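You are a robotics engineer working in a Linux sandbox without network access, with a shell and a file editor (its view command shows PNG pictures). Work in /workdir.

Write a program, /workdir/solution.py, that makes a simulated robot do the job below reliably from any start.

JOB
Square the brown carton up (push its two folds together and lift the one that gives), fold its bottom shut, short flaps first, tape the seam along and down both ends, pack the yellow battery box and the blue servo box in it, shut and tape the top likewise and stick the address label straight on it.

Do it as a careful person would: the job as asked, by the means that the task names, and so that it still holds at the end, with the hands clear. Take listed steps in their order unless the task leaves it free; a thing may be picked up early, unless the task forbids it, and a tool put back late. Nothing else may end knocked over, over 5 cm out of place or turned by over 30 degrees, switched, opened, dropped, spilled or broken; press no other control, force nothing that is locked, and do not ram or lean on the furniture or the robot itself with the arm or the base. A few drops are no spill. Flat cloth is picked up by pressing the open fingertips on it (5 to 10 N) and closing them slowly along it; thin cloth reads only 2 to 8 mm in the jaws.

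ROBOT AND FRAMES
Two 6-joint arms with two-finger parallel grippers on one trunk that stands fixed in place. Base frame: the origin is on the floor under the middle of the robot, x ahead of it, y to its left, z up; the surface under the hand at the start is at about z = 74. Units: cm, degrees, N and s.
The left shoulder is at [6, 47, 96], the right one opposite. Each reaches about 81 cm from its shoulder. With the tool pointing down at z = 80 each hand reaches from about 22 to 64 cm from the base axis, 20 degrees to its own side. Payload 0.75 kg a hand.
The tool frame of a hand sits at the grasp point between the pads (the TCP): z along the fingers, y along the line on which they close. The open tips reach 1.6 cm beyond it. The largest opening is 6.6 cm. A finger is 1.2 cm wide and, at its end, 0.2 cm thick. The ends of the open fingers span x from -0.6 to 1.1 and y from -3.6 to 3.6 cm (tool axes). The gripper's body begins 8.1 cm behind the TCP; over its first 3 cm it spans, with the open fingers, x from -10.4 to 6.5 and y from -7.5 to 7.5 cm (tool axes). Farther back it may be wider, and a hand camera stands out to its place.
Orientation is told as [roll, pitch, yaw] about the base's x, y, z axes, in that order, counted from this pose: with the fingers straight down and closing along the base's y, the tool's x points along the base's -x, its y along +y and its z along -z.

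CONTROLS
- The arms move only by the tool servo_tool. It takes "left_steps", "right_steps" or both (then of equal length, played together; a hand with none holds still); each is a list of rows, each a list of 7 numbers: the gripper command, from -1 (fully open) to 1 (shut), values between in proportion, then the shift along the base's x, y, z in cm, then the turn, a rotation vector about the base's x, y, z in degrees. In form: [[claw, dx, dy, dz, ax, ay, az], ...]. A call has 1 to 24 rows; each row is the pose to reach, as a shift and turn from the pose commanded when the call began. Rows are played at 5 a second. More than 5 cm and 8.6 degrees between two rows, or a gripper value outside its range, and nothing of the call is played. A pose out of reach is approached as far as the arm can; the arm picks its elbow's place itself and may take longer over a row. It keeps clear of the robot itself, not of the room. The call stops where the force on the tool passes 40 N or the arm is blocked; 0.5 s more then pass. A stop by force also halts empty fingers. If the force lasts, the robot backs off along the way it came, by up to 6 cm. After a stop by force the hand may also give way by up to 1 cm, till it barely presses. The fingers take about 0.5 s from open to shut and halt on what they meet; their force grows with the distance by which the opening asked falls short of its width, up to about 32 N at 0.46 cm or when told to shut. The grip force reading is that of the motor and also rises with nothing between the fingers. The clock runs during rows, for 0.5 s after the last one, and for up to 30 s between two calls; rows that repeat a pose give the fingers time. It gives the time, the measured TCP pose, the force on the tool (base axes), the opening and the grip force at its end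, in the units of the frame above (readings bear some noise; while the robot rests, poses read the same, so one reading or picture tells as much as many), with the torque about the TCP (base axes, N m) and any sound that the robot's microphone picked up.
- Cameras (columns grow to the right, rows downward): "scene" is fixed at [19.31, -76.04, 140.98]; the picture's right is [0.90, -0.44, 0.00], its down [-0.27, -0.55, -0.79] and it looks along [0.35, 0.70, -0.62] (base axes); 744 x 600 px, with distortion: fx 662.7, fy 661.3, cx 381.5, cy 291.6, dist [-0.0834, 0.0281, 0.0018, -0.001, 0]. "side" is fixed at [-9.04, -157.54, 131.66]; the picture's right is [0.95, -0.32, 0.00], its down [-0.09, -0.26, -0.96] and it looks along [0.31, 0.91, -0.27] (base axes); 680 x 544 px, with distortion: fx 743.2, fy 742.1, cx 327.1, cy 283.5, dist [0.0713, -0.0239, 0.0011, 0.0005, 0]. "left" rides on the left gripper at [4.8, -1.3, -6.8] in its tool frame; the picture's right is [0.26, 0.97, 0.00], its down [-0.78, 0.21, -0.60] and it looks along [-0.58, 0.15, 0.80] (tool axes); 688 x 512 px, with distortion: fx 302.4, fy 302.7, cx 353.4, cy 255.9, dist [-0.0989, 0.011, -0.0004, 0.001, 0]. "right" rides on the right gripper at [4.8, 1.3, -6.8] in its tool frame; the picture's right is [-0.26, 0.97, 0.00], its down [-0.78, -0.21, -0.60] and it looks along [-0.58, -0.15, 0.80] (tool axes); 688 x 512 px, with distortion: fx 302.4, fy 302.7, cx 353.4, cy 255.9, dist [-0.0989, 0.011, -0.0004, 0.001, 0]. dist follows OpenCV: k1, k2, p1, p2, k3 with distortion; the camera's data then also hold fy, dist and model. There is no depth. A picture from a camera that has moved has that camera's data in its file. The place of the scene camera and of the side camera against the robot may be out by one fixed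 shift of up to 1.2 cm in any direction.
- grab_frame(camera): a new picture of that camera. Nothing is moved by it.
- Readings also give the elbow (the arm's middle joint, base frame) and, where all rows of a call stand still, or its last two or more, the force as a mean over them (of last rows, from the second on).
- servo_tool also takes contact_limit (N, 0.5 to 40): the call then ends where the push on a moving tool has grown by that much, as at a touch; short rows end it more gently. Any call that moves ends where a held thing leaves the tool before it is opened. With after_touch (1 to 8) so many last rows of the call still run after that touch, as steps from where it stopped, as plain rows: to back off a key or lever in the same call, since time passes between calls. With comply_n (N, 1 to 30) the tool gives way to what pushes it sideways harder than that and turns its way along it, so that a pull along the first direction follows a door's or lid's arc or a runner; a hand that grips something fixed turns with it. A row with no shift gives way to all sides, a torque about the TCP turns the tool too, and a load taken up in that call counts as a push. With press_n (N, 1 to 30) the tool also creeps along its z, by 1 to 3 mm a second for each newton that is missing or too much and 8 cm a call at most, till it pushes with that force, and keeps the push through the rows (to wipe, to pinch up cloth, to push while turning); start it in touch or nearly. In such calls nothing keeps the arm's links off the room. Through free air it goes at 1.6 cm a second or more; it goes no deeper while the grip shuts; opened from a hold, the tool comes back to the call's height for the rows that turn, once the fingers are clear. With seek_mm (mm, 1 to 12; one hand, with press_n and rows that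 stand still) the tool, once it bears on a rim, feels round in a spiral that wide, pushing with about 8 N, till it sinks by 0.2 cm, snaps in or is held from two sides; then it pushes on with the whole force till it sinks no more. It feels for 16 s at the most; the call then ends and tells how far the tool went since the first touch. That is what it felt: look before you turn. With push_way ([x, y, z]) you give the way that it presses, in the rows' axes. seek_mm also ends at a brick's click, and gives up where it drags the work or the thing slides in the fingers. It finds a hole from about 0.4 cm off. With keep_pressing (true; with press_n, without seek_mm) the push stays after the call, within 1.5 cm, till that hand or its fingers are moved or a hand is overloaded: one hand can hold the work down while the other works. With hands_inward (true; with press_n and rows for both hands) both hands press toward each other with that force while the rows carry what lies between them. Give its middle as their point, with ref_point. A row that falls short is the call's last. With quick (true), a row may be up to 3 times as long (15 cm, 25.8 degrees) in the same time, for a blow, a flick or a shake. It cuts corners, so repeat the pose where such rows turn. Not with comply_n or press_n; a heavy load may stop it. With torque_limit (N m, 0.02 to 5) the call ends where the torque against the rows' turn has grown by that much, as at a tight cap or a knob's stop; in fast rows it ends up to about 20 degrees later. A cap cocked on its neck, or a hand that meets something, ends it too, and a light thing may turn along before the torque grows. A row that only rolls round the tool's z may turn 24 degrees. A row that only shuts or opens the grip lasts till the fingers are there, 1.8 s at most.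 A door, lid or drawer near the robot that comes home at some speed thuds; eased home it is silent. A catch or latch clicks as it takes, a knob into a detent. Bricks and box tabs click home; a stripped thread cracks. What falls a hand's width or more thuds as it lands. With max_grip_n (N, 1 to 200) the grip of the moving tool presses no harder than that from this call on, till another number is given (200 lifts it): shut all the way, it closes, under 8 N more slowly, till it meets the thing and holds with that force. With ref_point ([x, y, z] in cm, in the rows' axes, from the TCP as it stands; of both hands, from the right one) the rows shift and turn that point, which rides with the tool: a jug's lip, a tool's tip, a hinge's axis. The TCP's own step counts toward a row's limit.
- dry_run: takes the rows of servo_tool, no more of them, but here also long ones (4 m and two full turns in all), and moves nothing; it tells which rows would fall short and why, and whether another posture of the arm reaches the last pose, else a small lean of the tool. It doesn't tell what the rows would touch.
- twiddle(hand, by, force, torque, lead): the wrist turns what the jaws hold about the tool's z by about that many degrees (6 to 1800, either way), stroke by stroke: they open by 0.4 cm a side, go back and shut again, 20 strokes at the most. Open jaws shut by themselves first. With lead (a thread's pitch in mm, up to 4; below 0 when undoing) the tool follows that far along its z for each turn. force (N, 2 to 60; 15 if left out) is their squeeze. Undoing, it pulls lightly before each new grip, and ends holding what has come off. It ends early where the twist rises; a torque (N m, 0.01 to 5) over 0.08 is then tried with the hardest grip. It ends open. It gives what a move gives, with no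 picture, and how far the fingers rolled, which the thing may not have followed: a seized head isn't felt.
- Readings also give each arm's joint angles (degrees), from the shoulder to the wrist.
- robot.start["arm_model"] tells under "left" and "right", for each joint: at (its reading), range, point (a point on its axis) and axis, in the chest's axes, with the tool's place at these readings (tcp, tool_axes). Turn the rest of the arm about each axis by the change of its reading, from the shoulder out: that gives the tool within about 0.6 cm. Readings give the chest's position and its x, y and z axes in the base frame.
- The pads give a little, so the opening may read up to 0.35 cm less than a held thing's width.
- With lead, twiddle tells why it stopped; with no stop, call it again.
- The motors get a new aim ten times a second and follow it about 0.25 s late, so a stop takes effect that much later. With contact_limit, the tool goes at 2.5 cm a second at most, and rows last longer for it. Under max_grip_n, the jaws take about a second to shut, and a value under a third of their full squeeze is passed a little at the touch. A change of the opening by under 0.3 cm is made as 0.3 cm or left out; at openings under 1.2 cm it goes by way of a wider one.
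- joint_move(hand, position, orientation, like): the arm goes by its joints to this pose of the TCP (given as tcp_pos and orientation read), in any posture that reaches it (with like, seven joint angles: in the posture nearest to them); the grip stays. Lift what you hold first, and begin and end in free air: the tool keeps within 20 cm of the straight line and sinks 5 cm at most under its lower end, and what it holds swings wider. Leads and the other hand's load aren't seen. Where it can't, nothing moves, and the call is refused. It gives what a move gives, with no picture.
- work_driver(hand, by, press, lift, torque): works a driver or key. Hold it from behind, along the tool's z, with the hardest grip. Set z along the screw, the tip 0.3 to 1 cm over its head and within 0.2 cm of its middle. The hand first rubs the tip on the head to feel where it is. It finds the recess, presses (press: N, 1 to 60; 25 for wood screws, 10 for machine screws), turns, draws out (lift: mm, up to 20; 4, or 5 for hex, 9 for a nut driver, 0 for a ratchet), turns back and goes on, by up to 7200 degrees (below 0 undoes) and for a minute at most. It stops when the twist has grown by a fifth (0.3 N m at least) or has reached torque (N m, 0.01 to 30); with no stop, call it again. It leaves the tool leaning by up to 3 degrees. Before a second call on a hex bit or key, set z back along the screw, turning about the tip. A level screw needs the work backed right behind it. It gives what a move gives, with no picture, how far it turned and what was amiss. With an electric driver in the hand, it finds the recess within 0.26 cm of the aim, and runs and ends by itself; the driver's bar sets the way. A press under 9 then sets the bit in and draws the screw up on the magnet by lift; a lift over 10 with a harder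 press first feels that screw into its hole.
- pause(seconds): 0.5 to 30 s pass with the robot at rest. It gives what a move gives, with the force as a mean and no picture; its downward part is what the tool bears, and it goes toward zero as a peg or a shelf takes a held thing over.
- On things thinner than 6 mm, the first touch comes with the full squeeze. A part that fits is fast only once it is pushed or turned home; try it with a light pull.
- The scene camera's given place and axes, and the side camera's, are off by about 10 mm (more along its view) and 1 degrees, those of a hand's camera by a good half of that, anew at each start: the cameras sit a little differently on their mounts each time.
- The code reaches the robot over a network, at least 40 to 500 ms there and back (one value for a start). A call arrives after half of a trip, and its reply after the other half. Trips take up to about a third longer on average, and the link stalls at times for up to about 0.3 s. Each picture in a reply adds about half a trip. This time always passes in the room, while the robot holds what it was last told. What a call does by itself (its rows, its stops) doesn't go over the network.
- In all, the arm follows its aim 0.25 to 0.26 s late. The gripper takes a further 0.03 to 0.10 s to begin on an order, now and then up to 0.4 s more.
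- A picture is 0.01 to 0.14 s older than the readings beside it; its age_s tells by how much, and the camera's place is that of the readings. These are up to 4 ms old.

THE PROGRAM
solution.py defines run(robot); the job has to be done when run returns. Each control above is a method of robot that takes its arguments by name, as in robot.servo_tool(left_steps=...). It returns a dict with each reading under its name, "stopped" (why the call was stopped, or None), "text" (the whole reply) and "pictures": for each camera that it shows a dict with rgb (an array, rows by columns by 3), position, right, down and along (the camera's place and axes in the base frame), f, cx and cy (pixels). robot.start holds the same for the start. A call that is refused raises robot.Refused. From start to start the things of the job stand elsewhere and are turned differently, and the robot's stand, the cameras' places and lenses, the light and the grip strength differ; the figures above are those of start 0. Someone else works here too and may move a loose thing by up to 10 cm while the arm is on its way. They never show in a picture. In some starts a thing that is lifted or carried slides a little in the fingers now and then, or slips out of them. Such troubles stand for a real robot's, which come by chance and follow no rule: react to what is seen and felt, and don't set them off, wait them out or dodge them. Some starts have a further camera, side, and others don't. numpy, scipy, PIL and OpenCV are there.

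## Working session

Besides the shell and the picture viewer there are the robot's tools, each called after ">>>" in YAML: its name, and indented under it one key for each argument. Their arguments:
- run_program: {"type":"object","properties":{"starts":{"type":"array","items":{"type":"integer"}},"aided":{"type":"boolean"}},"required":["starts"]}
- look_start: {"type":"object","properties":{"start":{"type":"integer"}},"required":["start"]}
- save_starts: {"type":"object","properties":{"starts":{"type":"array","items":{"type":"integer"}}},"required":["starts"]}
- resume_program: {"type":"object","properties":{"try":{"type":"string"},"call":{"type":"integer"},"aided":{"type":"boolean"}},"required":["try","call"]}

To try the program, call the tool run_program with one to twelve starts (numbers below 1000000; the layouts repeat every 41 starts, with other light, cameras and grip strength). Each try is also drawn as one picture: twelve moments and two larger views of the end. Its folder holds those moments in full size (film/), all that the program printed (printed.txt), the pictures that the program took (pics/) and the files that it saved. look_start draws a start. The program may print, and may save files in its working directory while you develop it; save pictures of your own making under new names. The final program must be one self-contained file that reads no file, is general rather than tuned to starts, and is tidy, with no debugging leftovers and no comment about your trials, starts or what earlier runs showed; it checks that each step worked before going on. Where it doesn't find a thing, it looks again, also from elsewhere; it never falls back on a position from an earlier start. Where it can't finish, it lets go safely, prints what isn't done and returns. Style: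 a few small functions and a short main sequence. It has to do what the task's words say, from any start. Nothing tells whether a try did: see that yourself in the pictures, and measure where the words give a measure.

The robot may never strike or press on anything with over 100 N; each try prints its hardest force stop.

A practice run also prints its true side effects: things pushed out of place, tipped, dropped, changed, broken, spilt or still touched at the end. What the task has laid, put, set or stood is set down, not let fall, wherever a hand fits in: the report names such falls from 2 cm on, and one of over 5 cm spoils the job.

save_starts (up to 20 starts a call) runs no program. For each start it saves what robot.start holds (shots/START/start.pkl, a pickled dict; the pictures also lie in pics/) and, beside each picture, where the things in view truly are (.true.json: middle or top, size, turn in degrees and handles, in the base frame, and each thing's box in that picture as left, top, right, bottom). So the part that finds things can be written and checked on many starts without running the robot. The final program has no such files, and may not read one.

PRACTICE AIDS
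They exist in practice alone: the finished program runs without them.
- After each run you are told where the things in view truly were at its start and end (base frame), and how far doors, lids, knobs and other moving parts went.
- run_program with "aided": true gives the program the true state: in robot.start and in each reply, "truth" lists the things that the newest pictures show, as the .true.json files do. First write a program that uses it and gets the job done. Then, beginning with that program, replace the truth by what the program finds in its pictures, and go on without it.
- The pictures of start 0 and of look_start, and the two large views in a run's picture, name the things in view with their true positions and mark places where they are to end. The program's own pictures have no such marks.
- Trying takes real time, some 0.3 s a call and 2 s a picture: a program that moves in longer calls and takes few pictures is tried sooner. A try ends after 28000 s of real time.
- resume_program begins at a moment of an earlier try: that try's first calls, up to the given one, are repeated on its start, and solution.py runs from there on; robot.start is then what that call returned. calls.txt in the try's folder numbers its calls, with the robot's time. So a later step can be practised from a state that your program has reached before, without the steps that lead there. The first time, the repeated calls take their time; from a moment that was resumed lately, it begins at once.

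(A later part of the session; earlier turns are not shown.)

>>> run_program:
  starts: [13,0,20]
  aided: true

```text
start 13: the program crashed; ended at 269 s after 128 calls; force stops 0; side effects: none; picture: runs/074_start13/film.png
truly, at the start (base frame, cm): brown carton middle [37.1, 2.3, 74.2], turned -90.0 degrees; yellow battery box middle [39.3, 23.6, 75.7], turned -106.0 degrees; brown carton inside top [33.2, 2.3, 81.3], turned -90.0 degrees; blue servo box middle [30.3, 22.1, 75.4], turned 24.0 degrees; address label middle [51.9, 19.0, 81.5], turned -102.0 degrees; brown carton back bottom flap middle [29.0, -11.7, 75.1], turned to 0.0 degrees (shut 90.0, open 0.0); brown carton back wall middle [37.1, -11.7, 75.1], turned to 178.0 degrees (shut 90.0, open 0.0); brown carton right bottom flap middle [29.4, -14.7, 74.4], turned to -0.0 degrees (shut 90.0, open 0.0); brown carton front bottom flap middle [29.0, 2.3, 74.2], turned to 0.0 degrees (shut 90.0, open 0.0); brown carton left bottom flap middle [29.4, 5.3, 74.8], turned to 0.0 degrees (shut 90.0, open 0.0); brown carton right wall middle [37.2, -14.8, 74.4], turned to 2.0 degrees (shut 90.0, open 0.0); brown carton left wall middle [37.1, 5.3, 74.8], turned to 2.0 degrees (shut 90.0, open 0.0); brown carton back top flap middle [45.3, -11.7, 75.1], turned to 0.0 degrees (shut 90.0, open 0.0); brown carton right top flap middle [44.9, -14.7, 74.4], turned to -0.0 degrees (shut 90.0, open 0.0); brown carton front top flap middle [45.3, 2.3, 74.2], turned to 0.0 degrees (shut 90.0, open 0.0); brown carton left top flap middle [44.9, 5.3, 74.8], turned to 0.0 degrees (shut 90.0, open 0.0)
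truly, at the end (base frame, cm): brown carton middle [37.1, 2.3, 74.2], turned -90.0 degrees; yellow battery box middle [39.3, 23.6, 75.7], turned -106.0 degrees; brown carton inside top [33.2, 2.3, 81.3], turned -90.0 degrees; blue servo box middle [30.3, 22.1, 75.4], turned 24.0 degrees; address label middle [51.9, 19.0, 81.5], turned -102.0 degrees; brown carton back wall middle [37.1, -11.7, 75.1], turned to 178.0 degrees (shut 90.0, open 0.0); brown carton left wall middle [37.1, 5.3, 74.8], turned to 2.0 degrees (shut 90.0, open 0.0); brown carton front top flap middle [45.3, 2.3, 74.2], turned to 0.0 degrees (shut 90.0, open 0.0); brown carton back top flap middle [45.3, -11.7, 75.1], turned to 0.0 degrees (shut 90.0, open 0.0); brown carton left top flap middle [44.9, 5.3, 74.8], turned to 0.0 degrees (shut 90.0, open 0.0); brown carton front bottom flap middle [29.0, 2.3, 74.2], turned to 0.0 degrees (shut 90.0, open 0.0); brown carton back bottom flap middle [29.0, -11.7, 75.1], turned to 0.0 degrees (shut 90.0, open 0.0); brown carton right wall middle [37.2, -14.8, 74.4], turned to 2.0 degrees (shut 90.0, open 0.0); brown carton left bottom flap middle [29.4, 5.3, 74.8], turned to 0.0 degrees (shut 90.0, open 0.0); brown carton right top flap middle [44.9, -14.7, 74.4], turned to -0.0 degrees (shut 90.0, open 0.0); brown carton right bottom flap middle [29.4, -14.7, 74.4], turned to -0.0 degrees (shut 90.0, open 0.0)
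truly, parts that move: brown carton back bottom flap turns from 90 (shut) to 0 (open) degrees: 0 at the start, 0 to 0 on the way, 0 at the end; brown carton back wall turns from 90 (shut) to 0 (open) degrees: 178 at the start, 178 to 178 on the way, 178 at the end; brown carton right bottom flap turns from 90 (shut) to 0 (open) degrees: -0 at the start, -0 to -0 on the way, -0 at the end; brown carton front bottom flap turns from 90 (shut) to 0 (open) degrees: 0 at the start, 0 to 0 on the way, 0 at the end; brown carton left bottom flap turns from 90 (shut) to 0 (open) degrees: 0 at the start, 0 to 0 on the way, 0 at the end; brown carton right wall turns from 90 (shut) to 0 (open) degrees: 2 at the start, 2 to 2 on the way, 2 at the end; brown carton left wall turns from 90 (shut) to 0 (open) degrees: 2 at the start, 2 to 2 on the way, 2 at the end; brown carton back top flap turns from 90 (shut) to 0 (open) degrees: 0 at the start, 0 to 0 on the way, 0 at the end
Traceback (most recent call last):
  File "solution.py", line 388, in run
    b.move(a, a.aim_p + UP * max(0, 100 - a.aim_p[2]))
    ~~~~~~^^^^^^^^^^^^^^^^^^^^^^^^^^^^^^^^^^^^^^^^^^^^
  File "solution.py", line 187, in move
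    return self.go({arm: [(p, R, grip)]}, **kw)
           ~~~~~~~^^^^^^^^^^^^^^^^^^^^^^^^^^^^^
  File "solution.py", line 184, in go
    return self.play(paths, **kw)
           ~~~~~~~~~^^^^^^^^^^^^^
  File "solution.py", line 152, in play
    r = self.note(self.call('servo_tool', **rows, **kw))
                  ~~~~~~~~~^^^^^^^^^^^^^^^^^^^^^^^^^^^^
  File "solution.py", line 131, in call
    return getattr(self.robot, name)(**kw)
           ~~~~~~~~~~~~~~~~~~~~~~~~~^^^^^^
Refused: row 1 steps farther than a row can; nothing moved

start 0: the program crashed; ended at 231 s after 128 calls; force stops 0; side effects: none; picture: runs/074_start0/film.png
truly, at the start (base frame, cm): brown carton middle [37.7, -12.9, 74.2], turned -77.0 degrees; yellow battery box middle [42.9, 8.9, 75.7], turned 88.0 degrees; brown carton inside top [33.9, -13.8, 81.3], turned -77.0 degrees; blue servo box middle [30.2, 3.8, 75.4], turned -118.0 degrees; address label middle [53.6, 7.5, 81.5], turned -87.0 degrees; brown carton back wall middle [41.0, -26.5, 75.1], turned to 178.0 degrees (shut 90.0, open 0.0); brown carton left wall middle [37.1, -9.9, 74.8], turned to 2.0 degrees (shut 90.0, open 0.0); brown carton back bottom flap middle [33.0, -28.4, 75.1], turned to 0.0 degrees (shut 90.0, open 0.0); brown carton front bottom flap middle [29.8, -14.7, 74.2], turned to 0.0 degrees (shut 90.0, open 0.0); brown carton left bottom flap middle [29.5, -11.7, 74.8], turned to 0.0 degrees (shut 90.0, open 0.0); brown carton right wall middle [41.7, -29.4, 74.4], turned to 2.0 degrees (shut 90.0, open 0.0); brown carton back top flap middle [48.9, -24.6, 75.1], turned to 0.0 degrees (shut 90.0, open 0.0); brown carton front top flap middle [45.7, -11.0, 74.2], turned to 0.0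 degrees (shut 90.0, open 0.0); brown carton left top flap middle [44.6, -8.2, 74.8], turned to 0.0 degrees (shut 90.0, open 0.0); brown carton right bottom flap middle [34.1, -31.2, 74.4], turned to -0.0 degrees (shut 90.0, open 0.0); brown carton right top flap middle [49.2, -27.7, 74.4], turned to -0.0 degrees (shut 90.0, open 0.0)
truly, at the end (base frame, cm): brown carton middle [37.7, -12.9, 74.2], turned -77.0 degrees; yellow battery box middle [42.9, 8.9, 75.7], turned 88.0 degrees; brown carton inside top [33.9, -13.8, 81.3], turned -77.0 degrees; blue servo box middle [30.2, 3.8, 75.4], turned -118.0 degrees; address label middle [53.6, 7.5, 81.5], turned -87.0 degrees; brown carton left wall middle [37.1, -9.9, 74.8], turned to 2.0 degrees (shut 90.0, open 0.0); brown carton left top flap middle [44.6, -8.2, 74.8], turned to 0.0 degrees (shut 90.0, open 0.0); brown carton left bottom flap middle [29.5, -11.7, 74.8], turned to 0.0 degrees (shut 90.0, open 0.0); brown carton front top flap middle [45.7, -11.0, 74.2], turned to 0.0 degrees (shut 90.0, open 0.0); brown carton front bottom flap middle [29.8, -14.7, 74.2], turned to 0.0 degrees (shut 90.0, open 0.0); label feeder middle [56.2, 7.6, 77.7], turned -87.0 degrees; brown carton back wall middle [41.0, -26.5, 75.1], turned to 178.0 degrees (shut 90.0, open 0.0); brown carton back top flap middle [48.9, -24.6, 75.1], turned to 0.0 degrees (shut 90.0, open 0.0); brown carton back bottom flap middle [33.0, -28.4, 75.1], turned to 0.0 degrees (shut 90.0, open 0.0); brown carton right wall middle [41.7, -29.4, 74.4], turned to 2.0 degrees (shut 90.0, open 0.0); brown carton right bottom flap middle [34.1, -31.2, 74.4], turned to -0.0 degrees (shut 90.0, open 0.0)
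truly, parts that move: brown carton back wall turns from 90 (shut) to 0 (open) degrees: 178 at the start, 178 to 178 on the way, 178 at the end; brown carton left wall turns from 90 (shut) to 0 (open) degrees: 2 at the start, 2 to 2 on the way, 2 at the end; brown carton back bottom flap turns from 90 (shut) to 0 (open) degrees: 0 at the start, 0 to 0 on the way, 0 at the end; brown carton front bottom flap turns from 90 (shut) to 0 (open) degrees: 0 at the start, 0 to 0 on the way, 0 at the end; brown carton left bottom flap turns from 90 (shut) to 0 (open) degrees: 0 at the start, 0 to 0 on the way, 0 at the end; brown carton right wall turns from 90 (shut) to 0 (open) degrees: 2 at the start, 2 to 2 on the way, 2 at the end; brown carton back top flap turns from 90 (shut) to 0 (open) degrees: 0 at the start, 0 to 0 on the way, 0 at the end; brown carton front top flap turns from 90 (shut) to 0 (open) degrees: 0 at the start, 0 to 0 on the way, 0 at the end
Traceback (most recent call last):
  File "solution.py", line 388, in run
    b.move(a, a.aim_p + UP * max(0, 100 - a.aim_p[2]))
    ~~~~~~^^^^^^^^^^^^^^^^^^^^^^^^^^^^^^^^^^^^^^^^^^^^
  File "solution.py", line 187, in move
    return self.go({arm: [(p, R, grip)]}, **kw)
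           ~~~~~~~^^^^^^^^^^^^^^^^^^^^^^^^^^^^^
  File "solution.py", line 184, in go
    return self.play(paths, **kw)
           ~~~~~~~~~^^^^^^^^^^^^^
  File "solution.py", line 152, in play
    r = self.note(self.call('servo_tool', **rows, **kw))
                  ~~~~~~~~~^^^^^^^^^^^^^^^^^^^^^^^^^^^^
  File "solution.py", line 131, in call
    return getattr(self.robot, name)(**kw)
           ~~~~~~~~~~~~~~~~~~~~~~~~~^^^^^^
Refused: row 1 steps farther than a row can; nothing moved

start 20: the program crashed; ended at 217 s after 128 calls; force stops 0; side effects: none; picture: runs/074_start20/film.png
truly, at the start (base frame, cm): brown carton middle [40.9, -11.2, 74.2], turned -86.0 degrees; yellow battery box middle [40.9, 8.7, 75.7], turned -80.0 degrees; brown carton inside top [37.0, -11.5, 81.3], turned -86.0 degrees; blue servo box middle [31.4, 8.2, 75.4], turned 102.0 degrees; address label middle [53.9, 8.8, 81.5], turned -87.0 degrees; brown carton back wall middle [42.0, -25.2, 75.1], turned to 178.0 degrees (shut 90.0, open 0.0); brown carton back bottom flap middle [33.8, -25.7, 75.1], turned to 0.0 degrees (shut 90.0, open 0.0); brown carton front bottom flap middle [32.8, -11.8, 74.2], turned to 0.0 degrees (shut 90.0, open 0.0); brown carton left wall middle [40.7, -8.2, 74.8], turned to 2.0 degrees (shut 90.0, open 0.0); brown carton left bottom flap middle [33.0, -8.8, 74.8], turned to 0.0 degrees (shut 90.0, open 0.0); brown carton right wall middle [42.2, -28.2, 74.4], turned to 2.0 degrees (shut 90.0, open 0.0); brown carton right bottom flap middle [34.4, -28.7, 74.4], turned to -0.0 degrees (shut 90.0, open 0.0); brown carton back top flap middle [50.1, -24.6, 75.1], turned to 0.0 degrees (shut 90.0, open 0.0); brown carton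 front top flap middle [49.1, -10.6, 74.2], turned to 0.0 degrees (shut 90.0, open 0.0); brown carton left top flap middle [48.5, -7.6, 74.8], turned to 0.0 degrees (shut 90.0, open 0.0); label feeder middle [56.5, 9.0, 77.7], turned -87.0 degrees
truly, at the end (base frame, cm): brown carton middle [40.9, -11.2, 74.2], turned -86.0 degrees; yellow battery box middle [40.9, 8.7, 75.7], turned -80.0 degrees; brown carton inside top [37.0, -11.5, 81.3], turned -86.0 degrees; blue servo box middle [31.4, 8.2, 75.4], turned 102.0 degrees; address label middle [53.9, 8.8, 81.5], turned -87.0 degrees; brown carton left wall middle [40.7, -8.2, 74.8], turned to 2.0 degrees (shut 90.0, open 0.0); brown carton left bottom flap middle [33.0, -8.8, 74.8], turned to 0.0 degrees (shut 90.0, open 0.0); brown carton front bottom flap middle [32.8, -11.8, 74.2], turned to 0.0 degrees (shut 90.0, open 0.0); brown carton left top flap middle [48.5, -7.6, 74.8], turned to 0.0 degrees (shut 90.0, open 0.0); brown carton front top flap middle [49.1, -10.6, 74.2], turned to 0.0 degrees (shut 90.0, open 0.0); label feeder middle [56.5, 9.0, 77.7], turned -87.0 degrees; brown carton back wall middle [42.0, -25.2, 75.1], turned to 178.0 degrees (shut 90.0, open 0.0); brown carton back bottom flap middle [33.8, -25.7, 75.1], turned to 0.0 degrees (shut 90.0, open 0.0); brown carton back top flap middle [50.1, -24.6, 75.1], turned to 0.0 degrees (shut 90.0, open 0.0); brown carton right wall middle [42.2, -28.2, 74.4], turned to 2.0 degrees (shut 90.0, open 0.0); brown carton right bottom flap middle [34.4, -28.7, 74.4], turned to -0.0 degrees (shut 90.0, open 0.0)
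truly, parts that move: brown carton back wall turns from 90 (shut) to 0 (open) degrees: 178 at the start, 178 to 178 on the way, 178 at the end; brown carton back bottom flap turns from 90 (shut) to 0 (open) degrees: 0 at the start, 0 to 0 on the way, 0 at the end; brown carton front bottom flap turns from 90 (shut) to 0 (open) degrees: 0 at the start, 0 to 0 on the way, 0 at the end; brown carton left wall turns from 90 (shut) to 0 (open) degrees: 2 at the start, 2 to 2 on the way, 2 at the end; brown carton left bottom flap turns from 90 (shut) to 0 (open) degrees: 0 at the start, 0 to 0 on the way, 0 at the end; brown carton right wall turns from 90 (shut) to 0 (open) degrees: 2 at the start, 2 to 2 on the way, 2 at the end; brown carton right bottom flap turns from 90 (shut) to 0 (open) degrees: -0 at the start, -0 to -0 on the way, -0 at the end; brown carton back top flap turns from 90 (shut) to 0 (open) degrees: 0 at the start, 0 to 0 on the way, 0 at the end
Traceback (most recent call last):
  File "solution.py", line 388, in run
    b.move(a, a.aim_p + UP * max(0, 100 - a.aim_p[2]))
    ~~~~~~^^^^^^^^^^^^^^^^^^^^^^^^^^^^^^^^^^^^^^^^^^^^
  File "solution.py", line 187, in move
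    return self.go({arm: [(p, R, grip)]}, **kw)
           ~~~~~~~^^^^^^^^^^^^^^^^^^^^^^^^^^^^^
  File "solution.py", line 184, in go
    return self.play(paths, **kw)
           ~~~~~~~~~^^^^^^^^^^^^^
  File "solution.py", line 152, in play
    r = self.note(self.call('servo_tool', **rows, **kw))
                  ~~~~~~~~~^^^^^^^^^^^^^^^^^^^^^^^^^^^^
  File "solution.py", line 131, in call
    return getattr(self.robot, name)(**kw)
           ~~~~~~~~~~~~~~~~~~~~~~~~~^^^^^^
Refused: row 1 steps farther than a row can; nothing moved
```

```bash
cd /workdir && ls
```

```text
b.sh
cam.py
crop.py
dev.py
e.py
e_flip.py
fit.py
gun.py
k2.py
k3.py
kin.py
l.sh
lay.py
lay2.py
lib.py
mont.py
off.py
pics
runs
shots
solution.py
start0
summ.py
tp.py
v
```

```bash
cd /workdir && cat lib.py cam.py dev.py
```

```text
import numpy as np
import cv2
from scipy.spatial.transform import Rotation

DOWN = np.diag([-1.0, 1.0, -1.0])      # tool axes with the fingers straight down
X, Y, UP = np.eye(3)
OPEN, SHUT = -1.0, 1.0
FRICTION = np.array([0.25, 1.0, 0.6, 0, 0.3, 0])   # degrees by which each joint trails its command
JOINT_MIN = np.array([-175, -104, 16, -175, -105, -175])
JOINT_MAX = np.array([175, 70, 178, 175, 126, 175])


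def unit(v):
    v = np.asarray(v, float)
    return v / np.linalg.norm(v)


def turn(axis, deg):
    return Rotation.from_rotvec(unit(axis) * np.radians(deg)).as_matrix()


def rotvec(R):
    return np.degrees(Rotation.from_matrix(R).as_rotvec())


def tool(z, y):
    """Tool axes with the fingers along z, closing along y."""
    z = unit(z)
    y = unit(np.asarray(y, float) - z * np.dot(y, z))
    return np.column_stack([np.cross(y, z), y, z])


def joints(side, p, R, near=None):
    """Joint angles (waist, shoulder, elbow, roll, pitch, roll) for a pose, or None."""
    s = 1 if side == 'right' else -1
    w = np.asarray(p) - 20 * R[:, 2] - [6, -47 * s, 96]
    a1 = np.arctan2(w[1], w[0])
    r, upper = np.hypot(w[0], w[1]), np.hypot(5.95, 30)
    d = np.hypot(r, w[2])
    c = (d * d - upper ** 2 - 900) / (60 * upper)
    if abs(c) > 1:
        return None
    bend, off = np.arccos(c), np.arctan2(5.95, 30)
    a2 = np.arctan2(r, w[2]) - np.arctan2(30 * np.sin(bend), upper + 30 * np.cos(bend)) - off
    a3 = bend + off
    M = (turn(UP, np.degrees(a1)) @ turn([0, 1, 0], np.degrees(a2 + a3))).T @ R
    a5 = np.arccos(np.clip(M[2, 2], -1, 1))
    a4, a6 = np.arctan2(M[1, 2], M[0, 2]), np.arctan2(M[2, 1], -M[2, 0])
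    both = [np.degrees([a1, a2, a3, a4, a5, a6]), np.degrees([a1, a2, a3, a4 + np.pi, -a5, a6 + np.pi])]
    both = [((q + 180) % 360 - 180) * [s, 1, 1, s, 1, s] for q in both]
    return both[0] if near is None else min(both, key=lambda q: np.abs(q - near).sum())


def forward(side, q):
    """The tool's pose at these joint angles."""
    s = 1 if side == 'right' else -1
    a1, a2, a3, a4, a5, a6 = q * np.array([s, 1, 1, s, 1, s])
    upper = turn(UP, a1) @ turn(Y, a2)
    fore = upper @ turn(Y, a3)
    R = fore @ turn(UP, a4) @ turn(Y, a5) @ turn(UP, a6)
    return np.array([6, -47 * s, 96]) + upper @ [5.95, 0, 30] + 30 * fore[:, 2] + 20 * R[:, 2], R


def slack(side, p, R):
    """How many degrees the nearest joint is from its end at this pose (below 0: out of reach)."""
    q = joints(side, p, R)
    return -99.0 if q is None else min(np.min(q - JOINT_MIN), np.min(JOINT_MAX - q))


class Arm:
    def __init__(self, side):
        self.side = side
        self.grip = OPEN
        self.aim_p = self.aim_R = None

    def read(self, r):
        s = self.side
        self.p = np.array(r[s + '_tcp_pos'], float)
        self.R = Rotation.from_euler('xyz', r[s + '_orientation'], degrees=True).as_matrix() @ DOWN
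        self.force = np.array(r.get(s + '_mean force', r[s + '_force']), float)
        self.torque = np.array(r[s + '_ft_torque'], float)
        self.width = r[s + '_width']
        self.q = np.delete(np.array(r[s + '_joint angles'], float), 2)
        if self.aim_p is None:
            self.rest()

    def rest(self):
        """Aim and command are where the tool is."""
        self.aim_p = self.cmd_p = self.p
        self.aim_R = self.cmd_R = self.R
        self.lead = np.zeros(6)

    def sync(self):
        """In free air, what the tool misses its aim by is an error in the command: the next move makes up for it."""
        self.cmd_p = self.cmd_p + self.p - self.aim_p
        self.cmd_R = self.R @ self.aim_R.T @ self.cmd_R

    def rows(self, path, lead):
        """Rows for servo_tool; with lead, each joint is sent ahead by what its friction holds it back."""
        rows, p0, R0 = [], self.cmd_p, self.cmd_R
        q0 = joints(self.side, self.aim_p, self.aim_R, self.q)
        for p, R, grip in path:
            self.aim_p, self.aim_R, self.grip = p, R, grip
            q = joints(self.side, p, R, q0)
            if q is not None:
                if lead and q0 is not None:
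                    self.lead = np.clip(self.lead + 8 * FRICTION * (q - q0), -FRICTION, FRICTION)
                p, R = forward(self.side, q + self.lead)
            self.cmd_p, self.cmd_R, q0 = p, R, q
            rows.append([float(grip), *map(float, p - p0), *map(float, rotvec(R @ R0.T))])
        return rows


class Bot:
    def __init__(self, robot):
        self.robot = robot
        self.L, self.R = Arm('left'), Arm('right')
        self.calls = 0
        self.last = robot.start
        if 'left_tcp_pos' in robot.start:
            self.note(robot.start)

    def note(self, r):
        self.last = r
        self.L.read(r)
        self.R.read(r)
        return r

    def call(self, name, **kw):
        self.calls += 1
        return getattr(self.robot, name)(**kw)

    def pause(self, s=0.5):
        return self.note(self.call('pause', seconds=s))

    def grab(self, camera):
        self.seen = self.call('grab_frame', camera=camera)
        return self.seen['pictures'][camera]

    def play(self, paths, free=False, lead=True, **kw):
        """paths: {arm: [(p, R, grip), ...]}, one pose a row. Gives the reason of a stop, or None."""
        n = max(len(v) for v in paths.values())
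        paths = {a: list(v) + [v[-1]] * (n - len(v)) for a, v in paths.items()}
        for a, v in paths.items():
            for k, (p, R, g) in enumerate(v):
                if slack(a.side, p, R) < 0:
                    print('REACH', a.side, k, len(v), p, R[:, 2], joints(a.side, p, R))
                    break
        feels = 'press_n' in kw or 'comply_n' in kw
        for i in range(0, n, 24):
            rows = {a.side + '_steps': a.rows(v[i:i + 24], lead and not feels) for a, v in paths.items()}
            r = self.note(self.call('servo_tool', **rows, **kw))
            why = r['stopped'] or ('out of reach' if 'out of reach' in r['text'] else None)
            if why:
                'changed by as much' in why or print('STOP', self.calls, why[:150], [l[:200] for l in r['text'].split('\n') if 'reach' in l])
            if why or feels:
                for a in paths:
                    a.rest()
            if why:
                return why
        if free:
            for a in paths:
                a.sync()
        return None

    def go(self, goals, step=2.5, ang=5.5, **kw):
        """goals: {arm: [(p, R, grip), ...]}: way points that the arms pass together (None keeps a value)."""
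        now = {a: (a.aim_p, a.aim_R, a.grip) for a in goals}
        paths = {a: [] for a in goals}
        for k in range(max(len(v) for v in goals.values())):
            to = {}
            for a, v in goals.items():
                g = tuple(v[min(k, len(v) - 1)]) + (None,) * 3
                to[a] = [now[a][i] if g[i] is None else np.asarray(g[i], float) for i in range(3)]
            n = max(max(np.linalg.norm(to[a][0] - now[a][0]) / step,
                        np.linalg.norm(rotvec(to[a][1] @ now[a][1].T)) / ang) for a in goals)
            n = max(1, int(np.ceil(n - 1e-6)))
            for a in goals:
                (p0, R0, _), (p1, R1, g) = now[a], to[a]
                w = np.radians(rotvec(R1 @ R0.T))
                paths[a] += [(p0 + (p1 - p0) * t, Rotation.from_rotvec(w * t).as_matrix() @ R0, float(g))
                             for t in np.arange(1, n + 1) / n]
            now = to
        return self.play(paths, **kw)

    def move(self, arm, p=None, R=None, grip=None, **kw):
        return self.go({arm: [(p, R, grip)]}, **kw)

    def travel(self, goals, **kw):
        """goals: {arm: (p, R, grip)}: a free move in which each joint turns evenly."""
        ends = {}
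        for a, (p, R, grip) in goals.items():
            q0 = joints(a.side, a.aim_p, a.aim_R, a.q)
            ends[a] = (a.q if q0 is None else q0, joints(a.side, p, R), a.grip if grip is None else grip)
        n = 1
        while True:
            paths = {a: [(*forward(a.side, q0 + (q1 - q0) * k / n), g) for k in range(n + 1)]
                     for a, (q0, q1, g) in ends.items()}
            if all(np.linalg.norm(s[0] - t[0]) < 3 and np.linalg.norm(rotvec(s[1] @ t[1].T)) < 6
                   for v in paths.values() for s, t in zip(v, v[1:])):
                return self.play({a: v[1:] for a, v in paths.items()}, free=True, **kw)
            n += 1

    def press(self, arm, force, way=-UP, rows=12, keep=False):
        """The tool creeps along the way until it pushes with that force."""
        return self.play({arm: [(arm.aim_p, arm.aim_R, arm.grip)] * rows}, press_n=force,
                         push_way=[float(v) for v in unit(way)], keep_pressing=keep)


class View:
    """A picture with its camera: projects points and casts rays, in the base frame."""

    def __init__(self, pic):
        self.rgb = np.asarray(pic['rgb'])
        self.p = np.array(pic['position'], float)
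        u, _, vt = np.linalg.svd(np.column_stack([pic['right'], pic['down'], pic['along']]))
        self.R = u @ vt
        self.K = np.array([[pic['f'], 0, pic['cx']], [0, pic.get('fy', pic['f']), pic['cy']], [0, 0, 1.0]])
        self.dist = np.array(pic.get('dist', np.zeros(5)), float)

    def project(self, P):
        c = (np.asarray(P, float) - self.p) @ self.R
        z = np.maximum(c[..., 2], 1e-3)
        x, y = c[..., 0] / z, c[..., 1] / z
        k1, k2, p1, p2, k3 = self.dist
        r2 = np.minimum(x * x + y * y, 3.0)
        k = 1 + r2 * (k1 + r2 * (k2 + r2 * k3))
        xd = x * k + 2 * p1 * x * y + p2 * (r2 + 2 * x * x)
        yd = y * k + p1 * (r2 + 2 * y * y) + 2 * p2 * x * y
        return np.stack([self.K[0, 0] * xd + self.K[0, 2], self.K[1, 1] * yd + self.K[1, 2]], -1)

    def rays(self, uv):
        uv = np.asarray(uv, float)
        stop = (cv2.TERM_CRITERIA_COUNT, 25, 0)
        n = cv2.undistortPointsIter(uv.reshape(-1, 1, 2), self.K, self.dist, None, None, stop).reshape(uv.shape)
        return np.concatenate([n, np.ones(uv.shape[:-1] + (1,))], -1) @ self.R.T

    def on_plane(self, uv, point, normal=UP):
        d = self.rays(uv)
        return self.p + d * (np.dot(np.asarray(point, float) - self.p, normal) / (d @ normal))[..., None]

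    def at_height(self, uv, z):
        return self.on_plane(uv, [0, 0, z])

    def sample(self, P, image=None):
        uv = self.project(P).astype(np.float32)
        return cv2.remap(self.rgb if image is None else image, uv[..., 0], uv[..., 1], cv2.INTER_LINEAR)

# ---------------------------------------------------------------- development helpers
import pickle, os
np.set_printoptions(precision=2, suppress=True, linewidth=160)
CAMT = {'left': (np.array([4.8, -1.3, -6.8]), np.array([[0.26, 0.97, 0], [-0.78, 0.21, -0.6], [-0.58, 0.15, 0.8]]).T),
        'right': (np.array([4.8, 1.3, -6.8]), np.array([[-0.26, 0.97, 0], [-0.78, -0.21, -0.6], [-0.58, -0.15, 0.8]]).T)}
def truth(b, r=None):
    r = r or b.last
    return {t['name'].replace('brown carton ', ''): t for t in r.get('truth', [])}
def st(b, tag='', arms='LR'):
    s = f'[{b.calls}] {tag} {str(b.last.get("stopped") or "")[:70]}'
    for n in arms:
        a = getattr(b, n)
        s += f'\n    {n} p={a.p} aim-p={a.aim_p - a.p} dR={rotvec(a.aim_R @ a.R.T).round(1)} F={a.force.round(1)} T={a.torque} w={a.width} q={a.q.round().astype(int)}'
    snd = [l for l in b.last['text'].split('\n') if not l.startswith(('left_', 'right_', 'chest', 'time_s', 'right joints', 'left joints', 'stopped in'))]
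    print(s, snd or '')
def snap(b, tag, cams=('scene',)):
    for c in cams:
        pic = b.grab(c)
        cv2.imwrite(f'{tag}_{c}.png', pic['rgb'][..., ::-1])
        pickle.dump((pic, b.last, b.seen.get('truth')), open(f'{tag}_{c}.pkl', 'wb'))
def tr(b, tag='', what=('brown carton',), r=None):
    T = truth(b, r)
    s = tag
    for n, t in sorted(T.items()):
        if 'now' in t: s += f' | {"".join(w[0] for w in n.split())} {t["now"]:.1f}'
    for n in what:
        if n in T: t = T[n]; s += f' || {n} {t.get("centre", t.get("top"))} yaw {t["yaw"]} tilt {t.get("tilt")} z {t.get("foot_top_z")}'
    print(s)
def ckpt(b, tag, **extra):
    pickle.dump(dict(L=b.L.__dict__, R=b.R.__dict__, calls=b.calls, extra=extra), open(f'ck_{tag}.pkl', 'wb'))
    print('CKPT', tag, 'call', b.calls)
def restore(b, path):
    d = pickle.load(open('/workdir/runs/' + path, 'rb'))
    b.L.__dict__.update(d['L']); b.R.__dict__.update(d['R']); b.calls = d['calls']
    for a in (b.L, b.R):
        if 'cmd_p' not in d[a.side[0].upper()]: a.cmd_p, a.cmd_R, a.lead = a.aim_p, a.aim_R, np.zeros(6)
    return d['extra']
def look_pose(side, at, frm, yhint):
    """tool pose that puts the hand camera at frm, looking to at"""
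    c, C = CAMT[side]
    u, _, vt = np.linalg.svd(C); C = u @ vt
    W = tool(np.array(at, float) - frm, yhint); W = np.column_stack([W[:, 1], -W[:, 0], W[:, 2]])
    R = W @ C.T
    return np.array(frm) - R @ c, R
import builtins
def print(*a, **k):
    with open('log.txt', 'a') as f: builtins.print(*a, file=f, **k)

def sf(b, tag=''):
    T = truth(b); c = T.get('brown carton', {})
    print(f'[{b.calls}] {tag} {str(b.last.get("stopped") or "")[:50]} L{b.L.p} F{b.L.force.round()} R{b.R.p} F{b.R.force.round()} ang {[T[n]["now"] for n in ("left wall", "right wall") if n in T]} {c.get("centre")} {c.get("yaw")} tilt {c.get("tilt")}')

def frame(b):
    t = truth(b)['brown carton']; a = np.radians(t['yaw']); u = np.array([np.cos(a), np.sin(a), 0])
    return np.array([*t['centre'][:2], 74.0]), u, np.cross(UP, u)
def frame(b):
    T = truth(b)
    if 'brown carton' not in T:
        for cam in ('scene', 'right', 'left'):
            b.grab(cam); b.pause(); T = truth(b)
            if 'brown carton' in T: break
    t = T['brown carton']; a = np.radians(t['yaw']); u = np.array([np.cos(a), np.sin(a), 0])
    return np.array([*t['centre'][:2], 74.0]), u, np.cross(UP, u)
TIP = np.array([0, 0, 1.6])
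def down(b, a, d=4.5):
    b.move(a, a.aim_p - d * UP, step=0.4, contact_limit=4, lead=False)
```

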